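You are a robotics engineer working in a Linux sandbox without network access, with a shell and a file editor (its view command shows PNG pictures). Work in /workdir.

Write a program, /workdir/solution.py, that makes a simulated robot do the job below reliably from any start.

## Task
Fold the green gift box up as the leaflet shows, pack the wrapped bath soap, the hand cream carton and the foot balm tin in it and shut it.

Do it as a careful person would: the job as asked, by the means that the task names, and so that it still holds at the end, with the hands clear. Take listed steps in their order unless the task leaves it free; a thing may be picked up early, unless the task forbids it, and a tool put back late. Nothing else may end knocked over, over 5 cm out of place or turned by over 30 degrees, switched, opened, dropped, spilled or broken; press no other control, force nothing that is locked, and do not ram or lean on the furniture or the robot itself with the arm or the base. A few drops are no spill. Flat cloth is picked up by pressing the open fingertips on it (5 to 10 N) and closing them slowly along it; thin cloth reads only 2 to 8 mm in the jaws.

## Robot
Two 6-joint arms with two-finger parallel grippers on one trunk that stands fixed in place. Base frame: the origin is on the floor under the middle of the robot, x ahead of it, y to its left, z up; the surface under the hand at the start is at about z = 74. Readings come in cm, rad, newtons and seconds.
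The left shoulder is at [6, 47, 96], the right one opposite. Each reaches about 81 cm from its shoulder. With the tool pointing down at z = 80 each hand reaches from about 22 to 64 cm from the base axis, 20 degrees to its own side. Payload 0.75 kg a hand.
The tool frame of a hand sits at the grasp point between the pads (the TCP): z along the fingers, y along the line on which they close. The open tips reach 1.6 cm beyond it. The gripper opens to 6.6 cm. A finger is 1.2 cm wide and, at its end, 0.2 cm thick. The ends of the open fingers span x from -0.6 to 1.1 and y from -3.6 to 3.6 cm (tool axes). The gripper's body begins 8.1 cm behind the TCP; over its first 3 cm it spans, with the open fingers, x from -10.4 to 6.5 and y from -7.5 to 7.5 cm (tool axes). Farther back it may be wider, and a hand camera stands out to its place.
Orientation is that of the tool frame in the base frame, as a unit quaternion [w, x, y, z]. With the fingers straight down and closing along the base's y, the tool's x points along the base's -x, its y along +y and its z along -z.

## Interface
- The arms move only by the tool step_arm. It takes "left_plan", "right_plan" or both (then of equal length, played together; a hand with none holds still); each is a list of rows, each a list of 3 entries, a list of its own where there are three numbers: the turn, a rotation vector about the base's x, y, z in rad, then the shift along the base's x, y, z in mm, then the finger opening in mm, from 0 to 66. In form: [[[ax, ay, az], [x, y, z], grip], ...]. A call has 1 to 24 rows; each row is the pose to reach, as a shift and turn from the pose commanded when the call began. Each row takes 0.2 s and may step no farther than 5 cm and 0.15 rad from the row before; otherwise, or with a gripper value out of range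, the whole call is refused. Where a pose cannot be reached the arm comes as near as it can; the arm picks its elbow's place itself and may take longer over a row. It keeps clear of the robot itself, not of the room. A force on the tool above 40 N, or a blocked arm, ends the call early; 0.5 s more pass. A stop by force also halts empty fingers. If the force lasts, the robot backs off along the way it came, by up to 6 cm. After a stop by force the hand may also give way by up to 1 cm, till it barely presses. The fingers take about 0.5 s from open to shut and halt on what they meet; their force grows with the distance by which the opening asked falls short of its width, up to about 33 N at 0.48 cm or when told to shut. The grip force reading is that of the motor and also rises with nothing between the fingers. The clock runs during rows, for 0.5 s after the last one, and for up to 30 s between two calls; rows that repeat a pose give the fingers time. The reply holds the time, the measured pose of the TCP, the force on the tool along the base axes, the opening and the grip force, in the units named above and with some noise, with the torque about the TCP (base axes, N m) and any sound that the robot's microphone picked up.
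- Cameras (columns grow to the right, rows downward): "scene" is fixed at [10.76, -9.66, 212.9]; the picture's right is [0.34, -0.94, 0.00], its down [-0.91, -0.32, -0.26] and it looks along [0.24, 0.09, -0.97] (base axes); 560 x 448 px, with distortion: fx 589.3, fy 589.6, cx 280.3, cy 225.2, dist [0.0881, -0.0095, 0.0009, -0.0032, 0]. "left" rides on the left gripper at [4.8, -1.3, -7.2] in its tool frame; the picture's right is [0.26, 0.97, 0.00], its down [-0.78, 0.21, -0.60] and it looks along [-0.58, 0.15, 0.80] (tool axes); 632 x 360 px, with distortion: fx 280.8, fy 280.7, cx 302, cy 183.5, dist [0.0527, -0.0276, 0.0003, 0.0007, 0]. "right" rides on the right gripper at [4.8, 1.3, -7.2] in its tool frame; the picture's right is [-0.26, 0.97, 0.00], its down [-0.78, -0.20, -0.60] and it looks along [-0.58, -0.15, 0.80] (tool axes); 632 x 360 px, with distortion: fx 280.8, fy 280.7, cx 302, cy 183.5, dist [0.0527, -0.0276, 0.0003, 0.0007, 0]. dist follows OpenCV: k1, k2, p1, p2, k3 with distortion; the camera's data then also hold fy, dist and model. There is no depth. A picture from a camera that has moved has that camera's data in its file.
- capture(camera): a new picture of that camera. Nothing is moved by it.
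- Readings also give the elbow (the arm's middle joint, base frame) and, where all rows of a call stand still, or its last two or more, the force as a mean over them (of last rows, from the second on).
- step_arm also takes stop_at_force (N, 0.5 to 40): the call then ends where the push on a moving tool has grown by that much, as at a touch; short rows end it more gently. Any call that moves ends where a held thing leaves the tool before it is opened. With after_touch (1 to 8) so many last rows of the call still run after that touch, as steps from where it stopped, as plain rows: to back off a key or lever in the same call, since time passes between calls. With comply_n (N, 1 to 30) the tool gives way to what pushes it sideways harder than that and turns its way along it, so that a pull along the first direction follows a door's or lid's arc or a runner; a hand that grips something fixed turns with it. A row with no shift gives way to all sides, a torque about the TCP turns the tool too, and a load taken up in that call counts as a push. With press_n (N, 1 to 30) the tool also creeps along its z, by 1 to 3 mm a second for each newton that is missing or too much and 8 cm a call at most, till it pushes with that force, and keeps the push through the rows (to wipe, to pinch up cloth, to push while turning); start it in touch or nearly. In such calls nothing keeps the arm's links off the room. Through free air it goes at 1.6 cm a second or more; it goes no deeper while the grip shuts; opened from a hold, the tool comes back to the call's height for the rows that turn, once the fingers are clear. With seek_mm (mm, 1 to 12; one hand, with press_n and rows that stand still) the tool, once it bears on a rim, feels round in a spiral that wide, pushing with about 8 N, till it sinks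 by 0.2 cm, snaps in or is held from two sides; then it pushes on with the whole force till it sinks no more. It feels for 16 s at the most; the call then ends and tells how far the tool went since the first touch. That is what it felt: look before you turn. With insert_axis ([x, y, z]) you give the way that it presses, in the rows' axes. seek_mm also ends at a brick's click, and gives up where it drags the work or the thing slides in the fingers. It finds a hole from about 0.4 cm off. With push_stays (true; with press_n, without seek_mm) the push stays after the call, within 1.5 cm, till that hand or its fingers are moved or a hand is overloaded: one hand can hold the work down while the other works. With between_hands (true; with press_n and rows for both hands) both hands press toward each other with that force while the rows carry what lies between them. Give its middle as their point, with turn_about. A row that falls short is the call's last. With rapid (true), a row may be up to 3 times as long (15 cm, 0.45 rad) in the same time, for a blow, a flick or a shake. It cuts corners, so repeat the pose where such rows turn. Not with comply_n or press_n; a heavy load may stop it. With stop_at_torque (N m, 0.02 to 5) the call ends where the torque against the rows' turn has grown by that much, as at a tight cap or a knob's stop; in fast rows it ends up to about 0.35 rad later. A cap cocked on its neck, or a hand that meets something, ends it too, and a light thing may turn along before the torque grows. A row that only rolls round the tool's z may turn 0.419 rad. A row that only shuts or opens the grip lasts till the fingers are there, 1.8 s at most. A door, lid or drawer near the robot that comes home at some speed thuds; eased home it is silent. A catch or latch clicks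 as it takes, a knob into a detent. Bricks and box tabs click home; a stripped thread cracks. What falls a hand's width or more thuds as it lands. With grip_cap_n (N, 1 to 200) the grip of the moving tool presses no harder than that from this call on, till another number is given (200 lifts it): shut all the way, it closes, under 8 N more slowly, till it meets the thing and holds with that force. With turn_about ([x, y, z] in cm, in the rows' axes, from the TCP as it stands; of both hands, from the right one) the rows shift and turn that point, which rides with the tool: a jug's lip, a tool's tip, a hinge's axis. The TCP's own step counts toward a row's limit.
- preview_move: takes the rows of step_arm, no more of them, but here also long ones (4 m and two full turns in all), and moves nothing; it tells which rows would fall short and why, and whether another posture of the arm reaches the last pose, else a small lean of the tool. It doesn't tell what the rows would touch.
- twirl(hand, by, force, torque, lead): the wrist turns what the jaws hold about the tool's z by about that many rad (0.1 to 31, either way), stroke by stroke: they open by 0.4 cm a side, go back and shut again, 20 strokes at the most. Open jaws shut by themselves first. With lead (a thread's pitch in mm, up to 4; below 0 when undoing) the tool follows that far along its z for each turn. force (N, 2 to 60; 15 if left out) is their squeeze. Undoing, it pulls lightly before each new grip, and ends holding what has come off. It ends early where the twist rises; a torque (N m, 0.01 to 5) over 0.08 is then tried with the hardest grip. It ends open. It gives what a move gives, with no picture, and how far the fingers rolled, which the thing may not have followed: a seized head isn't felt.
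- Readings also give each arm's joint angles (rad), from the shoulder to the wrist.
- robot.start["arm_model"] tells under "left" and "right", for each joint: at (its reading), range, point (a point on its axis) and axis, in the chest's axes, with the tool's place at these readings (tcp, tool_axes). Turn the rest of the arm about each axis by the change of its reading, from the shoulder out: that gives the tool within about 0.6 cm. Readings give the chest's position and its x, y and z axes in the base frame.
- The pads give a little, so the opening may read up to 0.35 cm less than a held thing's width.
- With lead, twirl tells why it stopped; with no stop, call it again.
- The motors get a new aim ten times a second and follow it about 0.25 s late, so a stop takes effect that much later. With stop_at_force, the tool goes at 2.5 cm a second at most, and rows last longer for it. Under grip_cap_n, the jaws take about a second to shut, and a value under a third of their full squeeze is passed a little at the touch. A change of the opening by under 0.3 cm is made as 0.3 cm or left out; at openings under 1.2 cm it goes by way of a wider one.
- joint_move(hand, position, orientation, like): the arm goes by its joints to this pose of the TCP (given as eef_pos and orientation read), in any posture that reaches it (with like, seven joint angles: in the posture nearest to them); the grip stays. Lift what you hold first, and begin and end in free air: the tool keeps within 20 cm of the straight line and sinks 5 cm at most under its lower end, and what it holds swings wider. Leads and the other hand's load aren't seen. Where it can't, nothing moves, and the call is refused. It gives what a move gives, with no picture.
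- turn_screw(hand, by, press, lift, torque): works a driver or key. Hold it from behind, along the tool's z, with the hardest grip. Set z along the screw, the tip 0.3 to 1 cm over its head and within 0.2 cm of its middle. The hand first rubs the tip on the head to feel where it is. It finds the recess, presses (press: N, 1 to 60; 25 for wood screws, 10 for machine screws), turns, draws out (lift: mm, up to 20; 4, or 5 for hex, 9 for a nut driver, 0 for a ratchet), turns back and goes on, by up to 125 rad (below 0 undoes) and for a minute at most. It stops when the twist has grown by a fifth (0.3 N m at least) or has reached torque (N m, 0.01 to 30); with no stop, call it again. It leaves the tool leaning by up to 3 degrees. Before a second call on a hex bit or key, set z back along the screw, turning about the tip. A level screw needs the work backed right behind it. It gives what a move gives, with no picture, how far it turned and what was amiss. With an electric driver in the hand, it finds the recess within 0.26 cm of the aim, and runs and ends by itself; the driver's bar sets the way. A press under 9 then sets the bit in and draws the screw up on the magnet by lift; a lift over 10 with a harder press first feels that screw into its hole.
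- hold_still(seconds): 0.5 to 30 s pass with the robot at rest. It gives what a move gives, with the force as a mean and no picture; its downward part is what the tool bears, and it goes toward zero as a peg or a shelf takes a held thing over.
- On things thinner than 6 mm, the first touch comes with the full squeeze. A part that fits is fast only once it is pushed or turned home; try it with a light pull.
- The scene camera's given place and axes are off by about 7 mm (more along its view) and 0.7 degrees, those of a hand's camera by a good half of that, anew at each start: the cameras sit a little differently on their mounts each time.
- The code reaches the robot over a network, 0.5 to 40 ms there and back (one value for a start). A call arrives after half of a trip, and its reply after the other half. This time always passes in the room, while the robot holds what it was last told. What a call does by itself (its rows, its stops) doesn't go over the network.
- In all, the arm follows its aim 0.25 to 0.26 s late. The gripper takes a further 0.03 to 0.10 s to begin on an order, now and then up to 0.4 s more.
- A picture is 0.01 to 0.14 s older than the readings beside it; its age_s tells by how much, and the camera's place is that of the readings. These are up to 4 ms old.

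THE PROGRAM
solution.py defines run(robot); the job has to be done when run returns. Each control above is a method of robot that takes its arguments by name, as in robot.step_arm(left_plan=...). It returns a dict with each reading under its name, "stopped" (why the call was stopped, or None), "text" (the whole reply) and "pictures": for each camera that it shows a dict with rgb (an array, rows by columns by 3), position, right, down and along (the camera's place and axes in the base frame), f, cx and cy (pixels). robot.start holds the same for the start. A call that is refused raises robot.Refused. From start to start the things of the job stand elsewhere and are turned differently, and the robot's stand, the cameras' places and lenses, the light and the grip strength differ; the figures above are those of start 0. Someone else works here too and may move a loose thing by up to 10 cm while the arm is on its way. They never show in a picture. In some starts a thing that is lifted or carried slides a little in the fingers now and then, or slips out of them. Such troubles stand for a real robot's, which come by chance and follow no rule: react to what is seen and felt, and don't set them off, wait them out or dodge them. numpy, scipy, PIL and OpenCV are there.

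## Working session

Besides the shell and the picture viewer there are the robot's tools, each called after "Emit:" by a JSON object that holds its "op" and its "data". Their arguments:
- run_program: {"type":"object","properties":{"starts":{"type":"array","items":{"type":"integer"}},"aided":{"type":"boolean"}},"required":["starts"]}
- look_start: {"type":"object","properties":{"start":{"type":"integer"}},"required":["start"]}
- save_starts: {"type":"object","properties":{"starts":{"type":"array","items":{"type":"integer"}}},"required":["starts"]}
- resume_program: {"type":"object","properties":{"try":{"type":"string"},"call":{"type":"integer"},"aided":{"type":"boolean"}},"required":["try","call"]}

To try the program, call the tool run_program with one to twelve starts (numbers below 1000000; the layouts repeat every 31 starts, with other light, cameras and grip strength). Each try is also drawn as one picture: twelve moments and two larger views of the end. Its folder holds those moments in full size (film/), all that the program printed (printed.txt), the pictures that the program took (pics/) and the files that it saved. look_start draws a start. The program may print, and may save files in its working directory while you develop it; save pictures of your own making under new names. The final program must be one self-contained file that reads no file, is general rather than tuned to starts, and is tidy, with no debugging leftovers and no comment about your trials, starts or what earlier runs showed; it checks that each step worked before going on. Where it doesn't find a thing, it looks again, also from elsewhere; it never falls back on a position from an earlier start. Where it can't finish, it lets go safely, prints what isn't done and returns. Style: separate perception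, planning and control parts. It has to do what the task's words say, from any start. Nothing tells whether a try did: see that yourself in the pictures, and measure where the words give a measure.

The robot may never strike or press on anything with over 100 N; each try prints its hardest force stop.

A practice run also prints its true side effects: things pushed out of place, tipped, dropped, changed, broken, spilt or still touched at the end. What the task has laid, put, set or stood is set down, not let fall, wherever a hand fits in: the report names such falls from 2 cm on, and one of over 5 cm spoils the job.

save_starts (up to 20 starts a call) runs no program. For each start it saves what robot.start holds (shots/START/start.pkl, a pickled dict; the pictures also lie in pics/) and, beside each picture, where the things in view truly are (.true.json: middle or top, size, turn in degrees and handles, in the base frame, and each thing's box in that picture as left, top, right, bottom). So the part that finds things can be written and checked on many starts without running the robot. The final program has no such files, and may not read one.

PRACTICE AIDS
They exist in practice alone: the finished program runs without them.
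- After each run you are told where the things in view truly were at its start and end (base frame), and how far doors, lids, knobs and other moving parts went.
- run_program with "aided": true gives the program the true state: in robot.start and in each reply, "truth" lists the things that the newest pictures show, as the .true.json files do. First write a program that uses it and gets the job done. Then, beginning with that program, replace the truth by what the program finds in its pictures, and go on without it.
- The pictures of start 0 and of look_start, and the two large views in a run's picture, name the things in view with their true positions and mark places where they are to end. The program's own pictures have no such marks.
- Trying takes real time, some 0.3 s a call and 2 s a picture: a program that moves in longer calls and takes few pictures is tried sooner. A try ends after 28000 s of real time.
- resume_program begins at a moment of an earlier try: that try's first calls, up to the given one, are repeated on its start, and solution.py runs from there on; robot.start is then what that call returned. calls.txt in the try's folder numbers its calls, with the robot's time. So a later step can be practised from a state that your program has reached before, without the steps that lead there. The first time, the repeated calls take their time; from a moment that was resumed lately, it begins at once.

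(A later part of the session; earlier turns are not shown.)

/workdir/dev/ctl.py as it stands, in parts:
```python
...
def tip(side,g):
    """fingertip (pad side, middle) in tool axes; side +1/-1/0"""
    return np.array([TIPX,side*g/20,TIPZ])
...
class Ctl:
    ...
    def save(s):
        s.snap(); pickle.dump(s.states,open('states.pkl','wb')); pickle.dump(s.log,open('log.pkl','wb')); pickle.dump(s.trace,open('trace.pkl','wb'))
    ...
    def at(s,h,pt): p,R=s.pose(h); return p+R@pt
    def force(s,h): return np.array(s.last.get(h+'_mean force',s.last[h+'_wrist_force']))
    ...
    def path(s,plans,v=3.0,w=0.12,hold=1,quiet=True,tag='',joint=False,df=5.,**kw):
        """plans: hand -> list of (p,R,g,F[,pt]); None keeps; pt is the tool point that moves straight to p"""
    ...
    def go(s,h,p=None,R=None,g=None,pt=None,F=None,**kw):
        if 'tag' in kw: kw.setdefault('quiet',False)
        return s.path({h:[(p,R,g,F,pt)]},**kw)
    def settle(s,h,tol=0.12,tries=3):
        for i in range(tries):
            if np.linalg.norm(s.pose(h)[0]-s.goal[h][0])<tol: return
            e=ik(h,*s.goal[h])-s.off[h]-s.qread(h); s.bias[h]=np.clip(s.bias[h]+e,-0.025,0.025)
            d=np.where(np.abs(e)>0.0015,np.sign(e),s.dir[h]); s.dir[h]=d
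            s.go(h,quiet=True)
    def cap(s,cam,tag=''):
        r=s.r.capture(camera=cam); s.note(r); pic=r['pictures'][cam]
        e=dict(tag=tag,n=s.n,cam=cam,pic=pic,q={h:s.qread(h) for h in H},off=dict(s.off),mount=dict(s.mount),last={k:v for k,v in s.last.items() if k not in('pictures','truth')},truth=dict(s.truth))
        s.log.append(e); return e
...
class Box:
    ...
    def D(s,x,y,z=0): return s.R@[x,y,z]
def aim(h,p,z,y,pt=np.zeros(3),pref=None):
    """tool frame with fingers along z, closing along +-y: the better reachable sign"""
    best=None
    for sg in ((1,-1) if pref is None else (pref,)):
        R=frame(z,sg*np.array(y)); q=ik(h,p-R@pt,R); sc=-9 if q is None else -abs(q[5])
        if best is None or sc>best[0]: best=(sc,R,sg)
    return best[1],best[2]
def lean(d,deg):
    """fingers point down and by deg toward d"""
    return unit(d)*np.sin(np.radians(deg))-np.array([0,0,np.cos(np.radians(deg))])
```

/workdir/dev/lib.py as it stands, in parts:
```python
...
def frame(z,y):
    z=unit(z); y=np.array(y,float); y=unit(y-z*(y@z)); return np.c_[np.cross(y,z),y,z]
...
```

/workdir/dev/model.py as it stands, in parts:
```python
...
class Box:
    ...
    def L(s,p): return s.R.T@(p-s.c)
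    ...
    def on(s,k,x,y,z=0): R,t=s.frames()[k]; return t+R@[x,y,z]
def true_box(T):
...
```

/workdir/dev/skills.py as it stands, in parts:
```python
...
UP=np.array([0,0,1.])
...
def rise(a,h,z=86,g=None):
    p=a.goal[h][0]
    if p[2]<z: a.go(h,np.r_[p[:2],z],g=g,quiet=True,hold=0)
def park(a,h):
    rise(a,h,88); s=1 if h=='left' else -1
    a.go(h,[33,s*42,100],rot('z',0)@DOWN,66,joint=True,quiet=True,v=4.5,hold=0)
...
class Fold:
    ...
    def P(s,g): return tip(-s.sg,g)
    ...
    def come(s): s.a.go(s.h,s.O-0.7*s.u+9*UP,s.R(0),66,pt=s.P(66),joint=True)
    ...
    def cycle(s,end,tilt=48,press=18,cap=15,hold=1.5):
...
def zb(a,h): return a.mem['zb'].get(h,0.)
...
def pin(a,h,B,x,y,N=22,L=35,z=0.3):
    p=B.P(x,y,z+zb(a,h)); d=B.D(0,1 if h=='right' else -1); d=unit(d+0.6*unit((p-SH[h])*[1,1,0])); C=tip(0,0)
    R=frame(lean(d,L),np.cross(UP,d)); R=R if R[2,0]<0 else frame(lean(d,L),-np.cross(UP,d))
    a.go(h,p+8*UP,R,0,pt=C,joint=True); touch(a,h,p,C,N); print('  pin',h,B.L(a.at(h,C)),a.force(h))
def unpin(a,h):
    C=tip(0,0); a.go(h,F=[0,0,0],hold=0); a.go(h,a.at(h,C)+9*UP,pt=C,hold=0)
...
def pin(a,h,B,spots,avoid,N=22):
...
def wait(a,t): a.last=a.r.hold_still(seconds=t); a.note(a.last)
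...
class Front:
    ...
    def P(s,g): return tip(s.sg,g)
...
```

View /workdir/tmp/v.png

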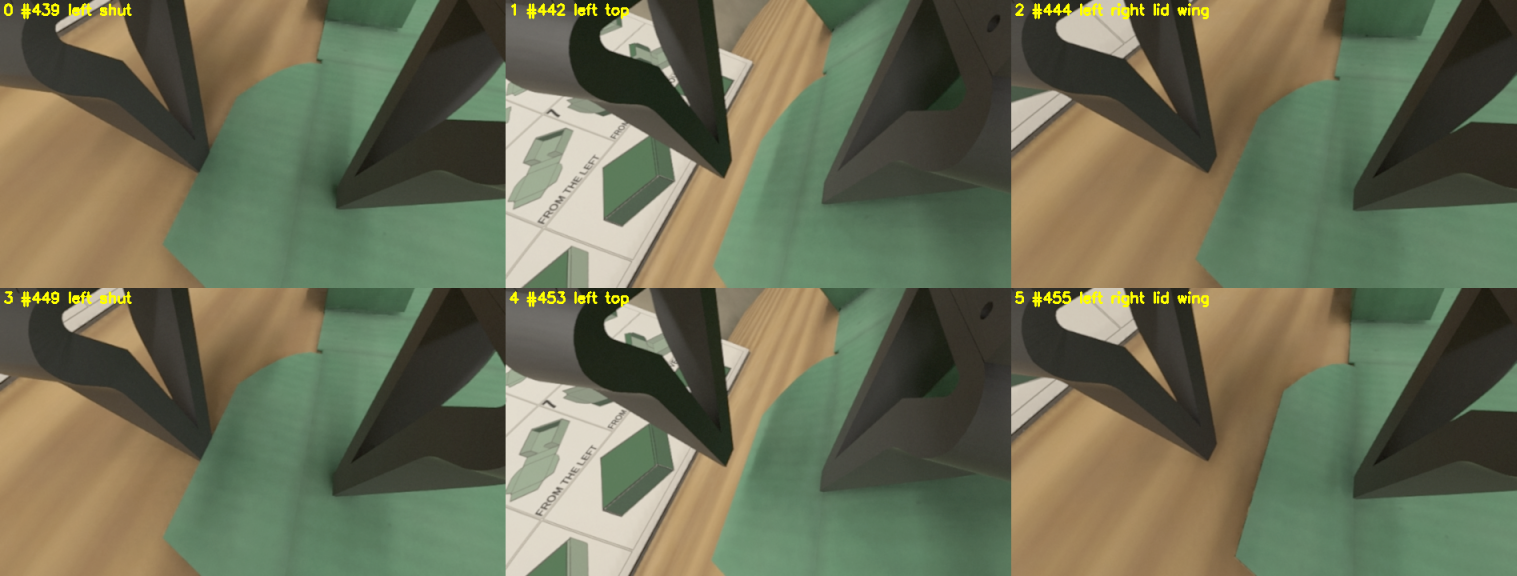

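```bash
cd /workdir; cat >> dev/skills.py <<'E'
class Lid:
    def __init__(s,a,B): s.a,s.B,s.h=a,B,'left'; s.u=B.D(0,1)
    def st(s,tag,cam='scene'):
        a=s.a; a.cap(cam,tag); b=true_box(a.truth); T=a.truth; C=tip(0,0)
        print('   ',a.n,tag,[round(T[k]['now'],1) for k in('back wall','lid','lid flap','left lid wing','right lid wing')],(b.L(b.on('lid flap',0,34.87)))[1:].round(1),*[(b.L(a.at(h,C))[1:].round(1).tolist(),a.force(h).round().tolist()) for h in H],b.c[:2],round(np.degrees(b.a),1),T['green gift box']['tilt']); return b
    def pt(s,bw,lid,k,n=0,x=0):
        b=Box(s.B.c,s.B.a,{'back wall':bw,'lid':lid}); return b.on('lid',x,13.96+k,-n)+zb(s.a,s.h)*UP
    def R(s,l,sg): return frame(lean(-s.u,l),sg*s.u)
    def lift(s,top=52):
        a,h,B,C=s.a,s.h,s.B,tip(0,0); fl=B.ang['lid flap']
        def pose(t):
            b=Box(B.c,B.a,{'back wall':t*0.85,'lid':t*0.2,'lid flap':fl}); return b.on('lid flap',0,30.28+2.8)+zb(a,h)*UP,s.R(max(90-fl-t*1.05,-35),sg)
        _,sg=aim(h,B.P(0,30,3),-UP,s.u); p,R=pose(0)
        a.go(h,p+5*UP,R,30,pt=C,joint=True); a.go(h,p,pt=C,v=1.5); a.settle(h); a.go(h,g=0,hold=2,grip_cap_n=200)
        a.path({h:[(*pose(t),0,None,C) for t in np.linspace(0,top,14)]},hold=1); wait(a,1.5); s.st('lifted')
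        a.path({h:[(*pose(t),0,None,C) for t in np.linspace(top,top*0.45,8)]+[(None,None,35)]},hold=1); a.go(h,a.goal[h][0]-4*a.goal[h][1][:,2]); return s.st('rest')
    def behind(s,b,k=13):
        a,h,C=s.a,s.h,tip(0,0); s.B=b; bw,li=b.ang['back wall'],b.ang['lid']; p=s.pt(bw,li,k,2.6 if bw<40 else 1.5)
        R,s.sg=aim(h,p,lean(-s.u,55),s.u); q=p-R[:,2]*6+s.u*1.5
        a.go(h,s.pt(bw,li,16.3)+9*UP+7*s.u,R,0,pt=C,joint=True); a.go(h,q,pt=C); a.go(h,p,pt=C,v=1.5); s.st('behind')
    def swing(s,K,tag,k=13,n=8):
        a,h,C=s.a,s.h,tip(0,0); K=np.array(K,float)
        for k0,k1 in zip(K,K[1:]):
            a.path({h:[(s.pt(bw,li,kk,nn),s.R(l,s.sg),0,None,C) for bw,li,kk,nn,l in np.linspace(k0,k1,n+1)[1:]]},hold=1); b=s.st(tag)
        return b
E
cat > solution.py <<'E'
import sys; sys.path.insert(0,'/workdir/dev')
from skills import *
def run(robot):
  a=Ctl(robot,('056',554)); h='right'; o='left'; C=tip(0,0)
  try:
    B=true_box(a.truth)
    f=Fold(a,o,B,'right lid wing',0,4.4); f.come(); f.cycle(153); rise(a,o,86); B=f.B
    print('FLAP',a.n)
    f=Fold(a,o,B,'lid flap',0,4.6); f.come(); f.cycle(168,hold=3); rise(a,o,86); B=f.B
    print('LID',a.n)
    l=Lid(a,B); pin(a,h,B,[(0,1),(0,3)],[(B.P(0,20,22),DOWN,30)])
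    b=l.lift(); l.behind(b); bw=b.ang['back wall']
    l.swing([(bw,b.ang['lid'],13,2.6,55),(55,10,13,0.5,55),(90,14,13,0.2,50)],'up'); wait(a,2)
    l.swing([(90,14,13,0.2,50),(45,4,13,0.2,55)],'back'); unpin(a,h); park(a,h); l.st('end')
  finally: a.save()
E
```

```text
(no output)
```

Emit:
{"op": "resume_program", "data": {"try": "056_start26", "call": 554, "aided": true}}

```text
start 26: the program ran to its end; ended at 942 s after 60 calls; force stops 0; side effects: gb box lid is still touched; picture: runs/057_start26/film.png
truly, at the start (base frame, cm): green gift box middle [43.5, 16.5, 74.1], turned 0.0 degrees; wrapped bath soap middle [48.9, -17.0, 75.1], turned -152.0 degrees; green gift box inside top [43.5, 16.7, 74.3], turned 0.0 degrees; hand cream carton middle [35.0, -32.4, 75.1], turned 73.0 degrees; foot balm tin middle [38.2, -21.6, 75.1], turned 2.0 degrees; green gift box left front ear middle [31.2, 5.3, 74.1], turned to -0.0 degrees (shut 90.0, open 0.0); green gift box left side middle [31.2, 16.6, 74.1], turned to 0.0 degrees (shut 90.0, open 0.0); green gift box front wall middle [43.5, 5.2, 74.1], turned to -0.0 degrees (shut 90.0, open 0.0); green gift box wall top middle [43.4, 2.2, 74.1], turned to -0.0 degrees (shut 90.0, open 0.0); green gift box inner wall middle [43.4, -0.8, 74.1], turned to -0.0 degrees (shut 90.0, open 0.0); green gift box left back ear middle [31.3, 27.9, 74.1], turned to 0.0 degrees (shut 90.0, open 0.0); green gift box back wall middle [43.6, 27.8, 74.1], turned to -0.0 degrees (shut 90.0, open 0.0); green gift box right front ear middle [55.8, 5.1, 74.1], turned to -0.0 degrees (shut 90.0, open 0.0); green gift box right side middle [55.9, 16.4, 74.1], turned to 0.0 degrees (shut 90.0, open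 0.0); green gift box right back ear middle [55.9, 27.7, 74.1], turned to 0.0 degrees (shut 90.0, open 0.0); green gift box left lid wing middle [32.5, 39.1, 74.1], turned to 0.0 degrees (shut 90.0, open 0.0)
truly, at the end (base frame, cm): green gift box middle [36.9, 1.9, 74.1], turned 3.0 degrees; wrapped bath soap middle [51.6, -31.6, 75.1], turned -90.0 degrees; green gift box inside top [36.9, 2.1, 74.3], turned 3.0 degrees; hand cream carton middle [35.0, -32.4, 75.1], turned 73.0 degrees; foot balm tin middle [43.9, -38.1, 75.1], turned 3.0 degrees; green gift box lid flap middle [35.8, 22.8, 91.1], turned to 93.2 degrees (shut 90.0, open 0.0); green gift box lid middle [36.0, 20.0, 83.3], turned to 25.9 degrees (shut 90.0, open 0.0); green gift box right lid wing middle [45.3, 19.0, 84.8], turned to 87.3 degrees (shut 90.0, open 0.0); green gift box left lid wing middle [26.9, 18.0, 84.8], turned to 91.6 degrees (shut 90.0, open 0.0); green gift box back wall middle [36.3, 12.9, 75.4], turned to 28.6 degrees (shut 90.0, open 0.0); green gift box right back ear middle [43.2, 10.6, 76.9], turned to 89.6 degrees (shut 90.0, open 0.0); green gift box left back ear middle [29.7, 9.8, 76.9], turned to 91.2 degrees (shut 90.0, open 0.0); green gift box right side middle [46.6, 2.4, 76.8], turned to 88.9 degrees (shut 90.0, open 0.0); green gift box left side middle [27.2, 1.4, 76.8], turned to 88.9 degrees (shut 90.0, open 0.0); green gift box wall top middle [37.4, -6.4, 79.5], turned to 82.0 degrees (shut 90.0, open 0.0); green gift box inner wall middle [37.3, -6.0, 76.9], turned to 97.1 degrees (shut 90.0, open 0.0)
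truly, parts that move: green gift box left front ear turns from 90 (shut) to 0 (open) degrees: -0 at the start, -0 to -0 on the way, -0 at the end; green gift box left side turns from 90 (shut) to 0 (open) degrees: 0 at the start, 0 to 89 on the way, 88.9 at the end; green gift box front wall turns from 90 (shut) to 0 (open) degrees: -0 at the start, -0 to 90.5 on the way, 89.5 at the end; green gift box wall top turns from 90 (shut) to 0 (open) degrees: -0 at the start, -0 to 82.3 on the way, 82 at the end; green gift box inner wall turns from 90 (shut) to 0 (open) degrees: -0 at the start, -0 to 97.1 on the way, 97.1 at the end; green gift box left back ear turns from 90 (shut) to 0 (open) degrees: 0 at the start, 0 to 92 on the way, 91.2 at the end; green gift box back wall turns from 90 (shut) to 0 (open) degrees: -0 at the start, -1 to 59.2 on the way, 28.6 at the end; green gift box right front ear turns from 90 (shut) to 0 (open) degrees: -0 at the start, -0 to -0 on the way, -0 at the end
    562 shut 79.6 [-3.46  0.54] [0.54 0.63] 40 1.8 [ 0.  0. 24.] [36.9  1. ] 2.8
    d 2.95 al 77 g 15.3
    565 top 154.5 [-3.59  0.55] [-2.66  1.64] 14 0.2 [-1. -1. 19.] [37.2  1. ] 2.3
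  #567 right lid wing: 87.4 | box [37.   1.3] 2.3 74.2 0
FLAP 568
    574 shut 77.6 [-3.61  0.51] [0.71 0.64] 43 0.9 [-0. -0. 19.] [37.   1.4] 2.4
    d 3.2 al 77 g 9.2
    577 top 167.2 [-3.67  0.79] [-3.16  1.36] 8 22.2 [ 1.  3. 27.] [36.9  1.7] 2.6
  #579 lid flap: 97.3 | box [36.9  1.7] 2.5 74.2 0
LID 580
  pin right (0, 1, 0, 30, 90, np.float64(16.4)) [-0.1   0.84  0.72] [ 0.1 -0.2 30.3]
    595 lifted [19.1, 40.6, 66.9, 91.6, 87.4] [19.2 19.7] ([20.1, 18.4], [-3.0, 7.0, 1.0]) ([0.7, 0.6], [-0.0, -0.0, 31.0]) [36.9  1.7] 3.0 0
    598 rest [2.1, 13.7, 93.2, 91.6, 87.4] [28.2  9.1] ([24.9, 14.6], [0.0, 0.0, -3.0]) ([0.7, 0.6], [-2.0, -1.0, 32.0]) [36.8  1.7] 3.0 0
    602 behind [2.1, 13.7, 93.2, 91.6, 87.4] [28.2  9.1] ([27.5, 1.5], [-2.0, 0.0, 3.0]) ([0.7, 0.6], [-1.0, -2.0, 31.0]) [36.9  1.7] 3.0 0
    604 up [26.2, 43.2, 93.2, 91.6, 87.4] [14.8 19.1] ([18.2, 16.4], [-0.0, 2.0, -2.0]) ([0.7, 0.6], [-1.0, -4.0, 32.0]) [36.9  1.7] 3.0 1
    606 up [59.0, 50.5, 93.2, 91.6, 87.4] [ 1.7 18.3] ([6.4, 18.3], [-4.0, 4.0, 1.0]) ([0.7, 0.6], [-1.0, -2.0, 31.0]) [36.9  1.7] 3.0 1
    609 back [28.0, 25.8, 93.2, 91.6, 87.4] [19.1 18.3] ([21.5, 13.5], [2.0, -0.0, 1.0]) ([0.7, 0.6], [-1.0, -1.0, 32.0]) [36.9  1.7] 3.0 0
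    614 end [28.6, 25.9, 93.2, 91.6, 87.3] [18.9 18.4] ([21.3, 13.5], [1.0, -0.0, 2.0]) ([-43.5, 24.5], [3.0, 1.0, 1.0]) [36.9  1.9] 3.0 0
```

```bash
cd /workdir; ls; wc -l dev/*.py; cat dev/lib.py dev/ctl.py
```

```text
dev
pics
runs
shots
solution.py
start0
tmp
  165 dev/ctl.py
  116 dev/lib.py
   48 dev/model.py
  269 dev/skills.py
   21 dev/view.py
   68 dev/vis.py
  687 total
import numpy as np, cv2, pickle, os, json
from scipy.spatial.transform import Rotation as Rot
np.set_printoptions(precision=2,suppress=True,linewidth=200)
H=('left','right')
def Rq(q): return Rot.from_quat([q[1],q[2],q[3],q[0]]).as_matrix()
def qR(R):
    q=Rot.from_matrix(R).as_quat(); return [float(q[3]),float(q[0]),float(q[1]),float(q[2])]
def rot(ax,deg): return Rot.from_euler(ax,deg,degrees=True).as_matrix()
def rv(R): return Rot.from_matrix(R).as_rotvec()
def Rv(w): return Rot.from_rotvec(w).as_matrix()
def unit(v): v=np.array(v,float); return v/np.linalg.norm(v)
DOWN=np.diag([-1.,1,-1])
def frame(z,y):
    z=unit(z); y=np.array(y,float); y=unit(y-z*(y@z)); return np.c_[np.cross(y,z),y,z]
SH={'left':np.array([6,47,96.]),'right':np.array([6,-47,96.])}
L1=np.hypot(30,6); L2=30.; L3=20.; OFF=np.arctan2(6,30)
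LO=np.array([-3.054,-1.815,0.035,-3.054,-1.8326,-3.054]); HI=np.array([3.054,1.2217,3.1067,3.054,2.199,3.054])
def Rx(a): c,s=np.cos(a),np.sin(a); return np.array([[1,0,0],[0,c,-s],[0,s,c]])
def Ry(a): c,s=np.cos(a),np.sin(a); return np.array([[c,0,s],[0,1,0],[-s,0,c]])
def Rz(a): c,s=np.cos(a),np.sin(a); return np.array([[c,-s,0],[s,c,0],[0,0,1]])
def fk(h,q,full=False):
    m=-1 if h=='left' else 1
    R=Rz(m*q[0]); e=SH[h]+R@Ry(q[1]+OFF)@[0,0,L1]
    Rf=R@Ry(q[1]+q[2]); w=e+Rf@[0,0,L2]
    Rt=Rf@Rz(m*q[3])@Ry(q[4])@Rz(m*q[5])
    p=w+Rt[:,2]*L3
    return (p,Rt,e,w) if full else (p,Rt)
def ik(h,p,R,flip=False):
    m=-1 if h=='left' else 1
    w=np.array(p)-R[:,2]*L3-SH[h]; d=np.linalg.norm(w)
    if d>L1+L2-1e-6: return None
    a=np.arctan2(w[1],w[0]); t=np.arctan2(np.hypot(w[0],w[1]),w[2])
    u=t-np.arccos((L1*L1+d*d-L2*L2)/(2*L1*d)); f=t+np.arccos((L2*L2+d*d-L1*L1)/(2*L2*d))
    M=(Rz(a)@Ry(f)).T@R
    b=np.arccos(np.clip(M[2,2],-1,1)); s=-1 if flip else 1
    return np.array([m*a,u-OFF,f-u+OFF,m*np.arctan2(s*M[1,2],s*M[0,2]),s*b,m*np.arctan2(s*M[2,1],-s*M[2,0])])
def margin(h,p,R):
    q=ik(h,p,R)
    if q is None: return -1
    return min((q-LO).min(),(HI-q).min(),q[2]-OFF-0.15)
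def q6(r,h): return np.delete(np.array(r[h+'_joint angles']),2)
def proj(c,P):
    P=np.atleast_2d(P)-c['position']; X=np.c_[P@c['right'],P@c['down'],P@c['along']]
    x=X[:,0]/X[:,2]; y=X[:,1]/X[:,2]; k1,k2,p1,p2,k3=c['dist']; r2=x*x+y*y; k=1+k1*r2+k2*r2*r2+k3*r2**3
    return np.c_[c['cx']+c['f']*(x*k+2*p1*x*y+p2*(r2+2*x*x)),c['cy']+c['fy']*(y*k+p1*(r2+2*y*y)+2*p2*x*y)]
class A:
    def __init__(s,robot,resume=None):
        s.r=robot; s.last=robot.start; s.n=0; s.log=[]
        s.p={h:np.array(s.last[h+'_eef_pos'],float) for h in H}
        s.R={h:Rq(s.last[h+'_orientation']) for h in H}
        s.g={'left':66,'right':66}; s.truth={}; s.states={}
        if resume:
            st=pickle.load(open(f'/workdir/runs/{resume[0]}/states.pkl','rb'))
            s.p,s.R,s.g,s.truth,s.last=st[resume[1]]; s.n=resume[1]; s.states={k:v for k,v in st.items() if k<=s.n}
        else: s.note(robot.start,0)
    def note(s,r,inc=1):
        s.n+=inc
        for t in r.get('truth',[]): s.truth[t['name'].replace('green gift box ','')]=t
        s.states[s.n]=pickle.loads(pickle.dumps((s.p,s.R,s.g,s.truth,{k:v for k,v in s.last.items() if k!='pictures'})))
    def save(s):
        pickle.dump(s.states,open('states.pkl','wb')); pickle.dump(s.log,open('log.pkl','wb'))
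    def pos(s,h): return np.array(s.last[h+'_eef_pos'])
    def ori(s,h): return Rq(s.last[h+'_orientation'])
    def path(s,plans,v=3.0,w=0.14,hold=0,quiet=False,**kw):
        """plans: hand -> list of (p,R,g); equal length"""
        rows={h:[] for h in plans}; cur={h:(s.p[h],s.R[h],s.g[h]) for h in plans}
        for k in range(len(next(iter(plans.values())))):
            nx={}
            for h in plans:
                p,R,g=plans[h][k]; nx[h]=(cur[h][0] if p is None else np.array(p,float),cur[h][1] if R is None else R,cur[h][2] if g is None else g)
            n=int(max(max(np.linalg.norm(nx[h][0]-cur[h][0])/v,np.linalg.norm(rv(nx[h][1]@cur[h][1].T))/w) for h in plans)-1e-9)+1
            for h in plans:
                a,b=cur[h],nx[h]; ww=rv(b[1]@a[1].T)
                for i in range(1,n+1): rows[h].append((a[0]+(b[0]-a[0])*i/n,Rv(ww*i/n)@a[1],b[2]))
            cur=nx
        for h in plans:
            rows[h]+=[rows[h][-1]]*hold
            mm=min(margin(h,r[0],r[1]) for r in rows[h])
            if mm<0: print('!! IK margin',h,mm)
        N=len(next(iter(rows.values())))
        for i in range(0,N,24):
            arg={h+'_plan':[[[float(x) for x in rv(R@s.R[h].T)],[float(x) for x in (p-s.p[h])*10],float(g)] for p,R,g in rows[h][i:i+24]] for h in plans}
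            s.last=s.r.step_arm(**arg,**kw)
            for h in plans: s.p[h],s.R[h],s.g[h]=rows[h][i:i+24][-1]
            extra=[l for l in s.last['text'].split('\n') if not l.startswith(('t:','left_','right_','chest','left joints','right joints'))]
            if s.last['stopped']:
                for h in plans: s.p[h]=s.pos(h); s.R[h]=s.ori(h)
            s.note(s.last)
            if not quiet or extra:
                for h in plans: print(f"#{s.n} {h[0]} cmd{s.p[h]} d{s.pos(h)-s.p[h]} r{np.degrees(rv(s.ori(h)@s.R[h].T)).round(1)} F{s.last[h+'_wrist_force']} g{s.last[h+'_finger_gap']}",s.last['stopped'] or '',extra or '')
            if s.last['stopped']: break
        return s.last
    def go(s,h,p=None,R=None,g=None,**kw): return s.path({h:[(p,R,g)]},**kw)
    def cap(s,cam,tag=''):
        r=s.r.capture(camera=cam); s.note(r); pic=r['pictures'][cam]
        s.log.append(dict(tag=tag,n=s.n,cam=cam,pic=pic,last={k:v for k,v in s.last.items() if k not in('pictures','truth')},cmd=(dict(s.p),dict(s.R)),truth=dict(s.truth)))
        return pic
    def angles(s):
        return {k:t['now'] for k,t in s.truth.items() if 'now' in t and abs(t['now'])>0.5}
def boxpose(T):
    """true pose of a flat blank from a truth dict"""
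    b=T['green gift box']; c=np.array(b['centre'],float); a=np.radians(b['yaw'])
    ref={'left side':(-9.65,0),'right side':(9.65,0),'front wall':(0,-8.65),'back wall':(0,8.65)}
    return c,a
def rectify(pic,c,a,ext=(-18,18,-24,38),s=20,z=74.25):
    xs=np.arange(ext[0],ext[1],1/s); ys=np.arange(ext[2],ext[3],1/s)
    X,Y=np.meshgrid(xs[::-1],ys[::-1],indexing='ij')
    P=np.c_[X.ravel(),Y.ravel(),0*X.ravel()]@Rz(a).T+[c[0],c[1],z]
    uv=proj(pic,P).astype(np.float32).reshape(*X.shape,2)
    d=(P-pic['position']); bad=((d@pic['along'])/np.linalg.norm(d,axis=1)<0.55).reshape(X.shape); uv[bad]=-10
    return cv2.remap(pic['rgb'],uv[...,0],uv[...,1],cv2.INTER_CUBIC)
def _jm(s,h,p,R):
    q=ik(h,p,R); s.last=s.r.joint_move(hand=h,position=[float(x) for x in p],orientation=qR(R),like=[float(x) for x in np.insert(q,2,0)])
    s.p[h]=np.array(p,float); s.R[h]=R; s.note(s.last)
    print(f"#{s.n} jm {h[0]} d{s.pos(h)-s.p[h]} r{np.degrees(rv(s.ori(h)@s.R[h].T)).round(1)}")
A.jm=_jm
from lib import *
from vis import *
import re
REB=1
SAG=np.radians([0,-1.5,-0.42,0,-0.1,0]); BAND=np.radians([0.2,0.72,0.35,0.05,0.1,0.15])
TIPZ=1.6; TIPX=0.33
def tip(side,g):
    """fingertip (pad side, middle) in tool axes; side +1/-1/0"""
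    return np.array([TIPX,side*g/20,TIPZ])
STIFF=np.array([90,286,215,60,90,15.])
def wind(h,q,F):
    """joint deflection that makes the fingertip exert F"""
    if not F.any(): return np.zeros(6)
    t=lambda q:(lambda p,R:p+R[:,2]*TIPZ)(*fk(h,q)); p=t(q)
    return np.array([(t(q+d)-p)@F/1e-5/100 for d in np.eye(6)*1e-5])/STIFF
class Ctl:
    KEYS=('cmd','goal','g','off','bias','dir','mount','truth','last','n','mem','F')
    def __init__(s,robot,resume=None):
        s.r=robot; s.F={h:np.zeros(3) for h in H}; s.log=[]; s.states={}; s.trace=[]
        if resume:
            import glob
            d=sorted(glob.glob(f'/workdir/runs/{resume[0]}*'))[0]
            st=pickle.load(open(d+'/states.pkl','rb'))
            for k,v in pickle.loads(st[resume[1]]).items(): setattr(s,k,v)
            s.states={k:v for k,v in st.items() if k<=s.n}
            s.last=robot.start
            for t in robot.start.get('truth',[]): s.truth[t['name'].replace('green gift box ','')]=t
            return
        s.last=robot.start; s.n=0; s.truth={}; s.mem={}
        s.off={h:np.zeros(6) for h in H}; s.bias={h:np.zeros(6) for h in H}; s.dir={h:np.zeros(6) for h in H}
        s.mount=dict(MOUNT); s.g={h:66 for h in H}
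        s.goal={h:s.pose(h) for h in H}; s.cmd={h:fk(h,s.qread(h)+SAG) for h in H}
        s.note(robot.start,0)
    def note(s,r,inc=1):
        s.n+=inc
        for t in r.get('truth',[]): s.truth[t['name'].replace('green gift box ','')]=dict(t,n=s.n)
        s.snap()
    def snap(s):
        d={k:getattr(s,k) for k in s.KEYS}; d['last']={k:v for k,v in s.last.items() if k not in('pictures','truth')}; s.states[s.n]=pickle.dumps(d)
    def save(s):
        s.snap(); pickle.dump(s.states,open('states.pkl','wb')); pickle.dump(s.log,open('log.pkl','wb')); pickle.dump(s.trace,open('trace.pkl','wb'))
    def qread(s,h):
        q=ik(h,np.array(s.last[h+'_eef_pos']),Rq(s.last[h+'_orientation'])); q0=q6(s.last,h)
        return q if q is not None and np.abs(q-q0).max()<0.03 else q0
    def pose(s,h): return fk(h,s.qread(h)+s.off[h])
    def at(s,h,pt): p,R=s.pose(h); return p+R@pt
    def force(s,h): return np.array(s.last.get(h+'_mean force',s.last[h+'_wrist_force']))
    def jm(s,h,p,R):
        q=ik(h,p,R)-s.off[h]+SAG; pc,Rc=fk(h,q)
        s.last=s.r.joint_move(hand=h,position=[float(x) for x in pc],orientation=qR(Rc),like=[float(x) for x in np.insert(q,2,0)])
        s.cmd[h]=(pc,Rc); s.goal[h]=(np.array(p,float),R); s.bias[h][:]=0; s.dir[h][:]=0; s.note(s.last)
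    def path(s,plans,v=3.0,w=0.12,hold=1,quiet=True,tag='',joint=False,df=5.,**kw):
        """plans: hand -> list of (p,R,g,F[,pt]); None keeps; pt is the tool point that moves straight to p"""
        rows={h:[] for h in plans}; cur={h:(*s.goal[h],s.g[h],s.F[h]) for h in plans}
        for k in range(len(next(iter(plans.values())))):
            nx={}; pts={}
            for h in plans:
                p,R,g,F,pt=(tuple(plans[h][k])+(None,None))[:5]; c=cur[h]; pt=pts[h]=np.zeros(3) if pt is None else pt; R=c[1] if R is None else R
                nx[h]=((c[0]+c[1]@pt if p is None else np.array(p,float))-R@pt,R,c[2] if g is None else g,c[3] if F is None else np.array(F,float))
            n=int(max(max(np.linalg.norm(nx[h][0]-cur[h][0])/v,np.linalg.norm(rv(nx[h][1]@cur[h][1].T))/w,np.linalg.norm(nx[h][3]-cur[h][3])/df) for h in plans)-1e-9)+1
            if joint:
                for h in plans: s.bias[h][:]=0
                Q={h:(ik(h,*cur[h][:2]),ik(h,*nx[h][:2])) for h in plans}
                for h in plans:
                    if Q[h][1] is None: s.save(); raise RuntimeError(f'unreachable {h} {nx[h][0]}')
                    F=[fk(h,Q[h][0]+(Q[h][1]-Q[h][0])*t) for t in np.linspace(0,1,21)]
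                    n=max(n,int(max(max(np.linalg.norm(a[0]-b[0])/v,np.linalg.norm(rv(a[1]@b[1].T))/w) for a,b in zip(F,F[1:]))*20)+1)
            for h in plans:
                a,b=cur[h],nx[h]; ww=rv(b[1]@a[1].T); pt=pts[h]
                for i in range(1,n+1):
                    t=i/n; R=Rv(ww*t)@a[1]; p=(a[0]+a[1]@pt)*(1-t)+(b[0]+b[1]@pt)*t-R@pt
                    if joint: p,R=fk(h,Q[h][0]+(Q[h][1]-Q[h][0])*t)
                    rows[h].append((p,R,b[2],a[3]*(1-t)+b[3]*t))
            cur=nx
        cm={h:[] for h in plans}
        for h in plans:
            rows[h]+=[rows[h][-1]]*hold; q0=ik(h,*s.goal[h]); q0=q0+wind(h,q0,s.F[h])
            for p,R,g,F in rows[h]:
                q=ik(h,p,R)
                if q is None or margin(h,p,R)<-0.01: s.save(); raise RuntimeError(f'unreachable {h} {p} {q}')
                wd=wind(h,q,F); q=q+wd; s.dir[h]=np.where(np.abs(wd)>BAND*0.7,np.sign(wd),np.clip(s.dir[h]+(q-q0)/0.002,-1,1)); q0=q
                cm[h].append(fk(h,q-s.off[h]+SAG+s.bias[h]+BAND*s.dir[h]))
        again=0
        while len(cm[h]):
            while True:
                prev={h:[s.cmd[h]]+cm[h] for h in cm}
                bad=[i for i in range(len(cm[h])) if any(np.linalg.norm(prev[h][i+1][0]-prev[h][i][0])>4.9 or np.linalg.norm(rv(prev[h][i+1][1]@prev[h][i][1].T))>0.147 for h in cm)]
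                if not bad: break
                for i in bad[::-1]:
                    for h in cm: A,B=prev[h][i:i+2]; cm[h].insert(i,((A[0]+B[0])/2,Rv(rv(B[1]@A[1].T)/2)@A[1])); rows[h].insert(i,rows[h][i])
            arg={h+'_plan':[[[float(x) for x in rv(R@s.cmd[h][1].T)],[float(x) for x in (p-s.cmd[h][0])*10],float(r[2])] for (p,R),r in zip(cm[h][:24],rows[h][:24])] for h in cm}
            s.last=s.r.step_arm(**arg,**kw); k=min(24,len(cm[h])); text=s.last['text']
            slip=bool(s.last['stopped']) and 'held thing left' in text and again<6
            if slip: k=int(re.search(r'in row (\d+)',text).group(1))-1; again+=1
            for h in cm:
                if k: s.cmd[h]=cm[h][k-1]; r=rows[h][k-1]; s.goal[h]=r[:2]; s.g[h]=r[2]; s.F[h]=r[3]
                cm[h]=cm[h][k:]; rows[h]=rows[h][k:]
            extra=[l for l in text.split('\n') if not l.startswith(('t:','left_','right_','chest','left joints','right joints','stops so'))]
            if slip:
                for o in H:
                    if o not in cm and s.F[o].any(): print('   other',s.force(o)); cm[o]=[s.cmd[o]]*len(cm[h]); rows[o]=[(*s.goal[o],s.g[o],s.F[o])]*len(cm[h])
                    s.cmd[o]=fk(o,s.qread(o)+SAG*REB)
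            elif s.last['stopped'] or 'out of reach' in text:
                for h in cm: s.cmd[h]=fk(h,s.qread(h)+SAG); s.goal[h]=s.pose(h); s.bias[h][:]=0; s.F[h]=np.zeros(3)
            s.note(s.last)
            for h in plans: s.trace.append((s.n,h,ik(h,*s.cmd[h]),s.qread(h),s.dir[h].copy(),s.force(h)))
            if (not quiet and not cm[h]) or extra:
                for h in plans:
                    p,R=s.pose(h); print(f"#{s.n} {tag} {h[0]} d{p-s.goal[h][0]} r{np.degrees(rv(R@s.goal[h][1].T)).round(1)} F{s.force(h).round(0)} g{s.last[h+'_finger_gap']}/{s.last[h+'_grasp_force']}",[e[:90] for e in extra] or '')
            if s.last['stopped'] and not slip: break
        return s.last
    def go(s,h,p=None,R=None,g=None,pt=None,F=None,**kw):
        if 'tag' in kw: kw.setdefault('quiet',False)
        return s.path({h:[(p,R,g,F,pt)]},**kw)
    def settle(s,h,tol=0.12,tries=3):
        for i in range(tries):
            if np.linalg.norm(s.pose(h)[0]-s.goal[h][0])<tol: return
            e=ik(h,*s.goal[h])-s.off[h]-s.qread(h); s.bias[h]=np.clip(s.bias[h]+e,-0.025,0.025)
            d=np.where(np.abs(e)>0.0015,np.sign(e),s.dir[h]); s.dir[h]=d
            s.go(h,quiet=True)
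    def cap(s,cam,tag=''):
        r=s.r.capture(camera=cam); s.note(r); pic=r['pictures'][cam]
        e=dict(tag=tag,n=s.n,cam=cam,pic=pic,q={h:s.qread(h) for h in H},off=dict(s.off),mount=dict(s.mount),last={k:v for k,v in s.last.items() if k not in('pictures','truth')},truth=dict(s.truth))
        s.log.append(e); return e
    def angles(s):
        return ' '.join(f"{''.join(w[0] for w in k.split())}={t['now']:.0f}{'' if t['n']==s.n else '?'}" for k,t in sorted(s.truth.items()) if 'now' in t and abs(t['now'])>0.5)
    def see(s,cam='scene',tag=''):
        s.cap(cam,tag); b=s.truth['green gift box']; print(f'  #{s.n} {tag}:',s.angles(),'| box',b['centre'],b['yaw'],b['tilt'])
    def calibrate(s,h,c,ang,n=6):
        """dev calibration against the true blank"""
        sg=-1 if h=='left' else 1; E=[]; best=[]
        base=np.degrees(np.arctan2(*(c-SH[h])[1::-1]))
        for yaw,tx,ty,z in [(0,0,10,97),(50,-25,0,92),(-50,25,0,92),(-80*sg,-20*sg,-10,90),(20*sg,20*sg,-20,95),(-30*sg,0,-30,90)][:n]:
            R=rot('z',base)@rot('y',ty)@rot('x',tx)@rot('z',yaw)@DOWN; d=R@unit([-0.33,0,0.94]); t=np.r_[c[:2],74]+d*(z+7-74)/d[2]; p=t-R@[4.8,0,-7.2]
            for k in range(40):
                if margin(h,p,R)>0.12: break
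                p=p+unit((SH[h]-p)*[1,1,0])
            (s.jm if not E else lambda *a:s.go(*a,quiet=True,hold=2,joint=True))(h,p,R); E.append(s.cap(h,'cal'))
        m=calib_mount(h,[e['pic'] for e in E]); s.mount[h]=m[:2]; off=np.zeros(6)
        for it in range(2):
            D=[]
            for e in E:
                p,R=fk(h,e['q'][h]+off); r=fit_tool(e['pic'],p,R,m,c,ang,sig=(0.6,0.06) if it==0 else (0.4,0.02))
                if r and r['n']>30: D.append((e['q'][h],p+r['x'][:3],Rv(r['x'][3:])@R,r['sd']))
            def res(z):
                o=[z/np.radians([1.5,0.7,0.7,3,1,3])*0.3]
                for q,p,R,sd in D: a,b=fk(h,q+z); o.append(np.r_[a-p,rv(b@R.T)]/sd)
                return np.concatenate(o)
            r=least_squares(res,off,loss='soft_l1',f_scale=0.5); off=r.x
        s.off[h]=off; s.goal[h]=s.pose(h); print('cal',h,len(D),np.degrees(off),round(r.cost,1),m[0]-MOUNT[h][0]); s.snap()

class Box:
    def __init__(s,c,a): s.c=np.r_[c[:2],74.]; s.a=a; s.R=Rz(a)
    def P(s,x,y,z=0): return s.c+s.R@[x,y,z]
    def D(s,x,y,z=0): return s.R@[x,y,z]
def aim(h,p,z,y,pt=np.zeros(3),pref=None):
    """tool frame with fingers along z, closing along +-y: the better reachable sign"""
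    best=None
    for sg in ((1,-1) if pref is None else (pref,)):
        R=frame(z,sg*np.array(y)); q=ik(h,p-R@pt,R); sc=-9 if q is None else -abs(q[5])
        if best is None or sc>best[0]: best=(sc,R,sg)
    return best[1],best[2]
def lean(d,deg):
    """fingers point down and by deg toward d"""
    return unit(d)*np.sin(np.radians(deg))-np.array([0,0,np.cos(np.radians(deg))])
```

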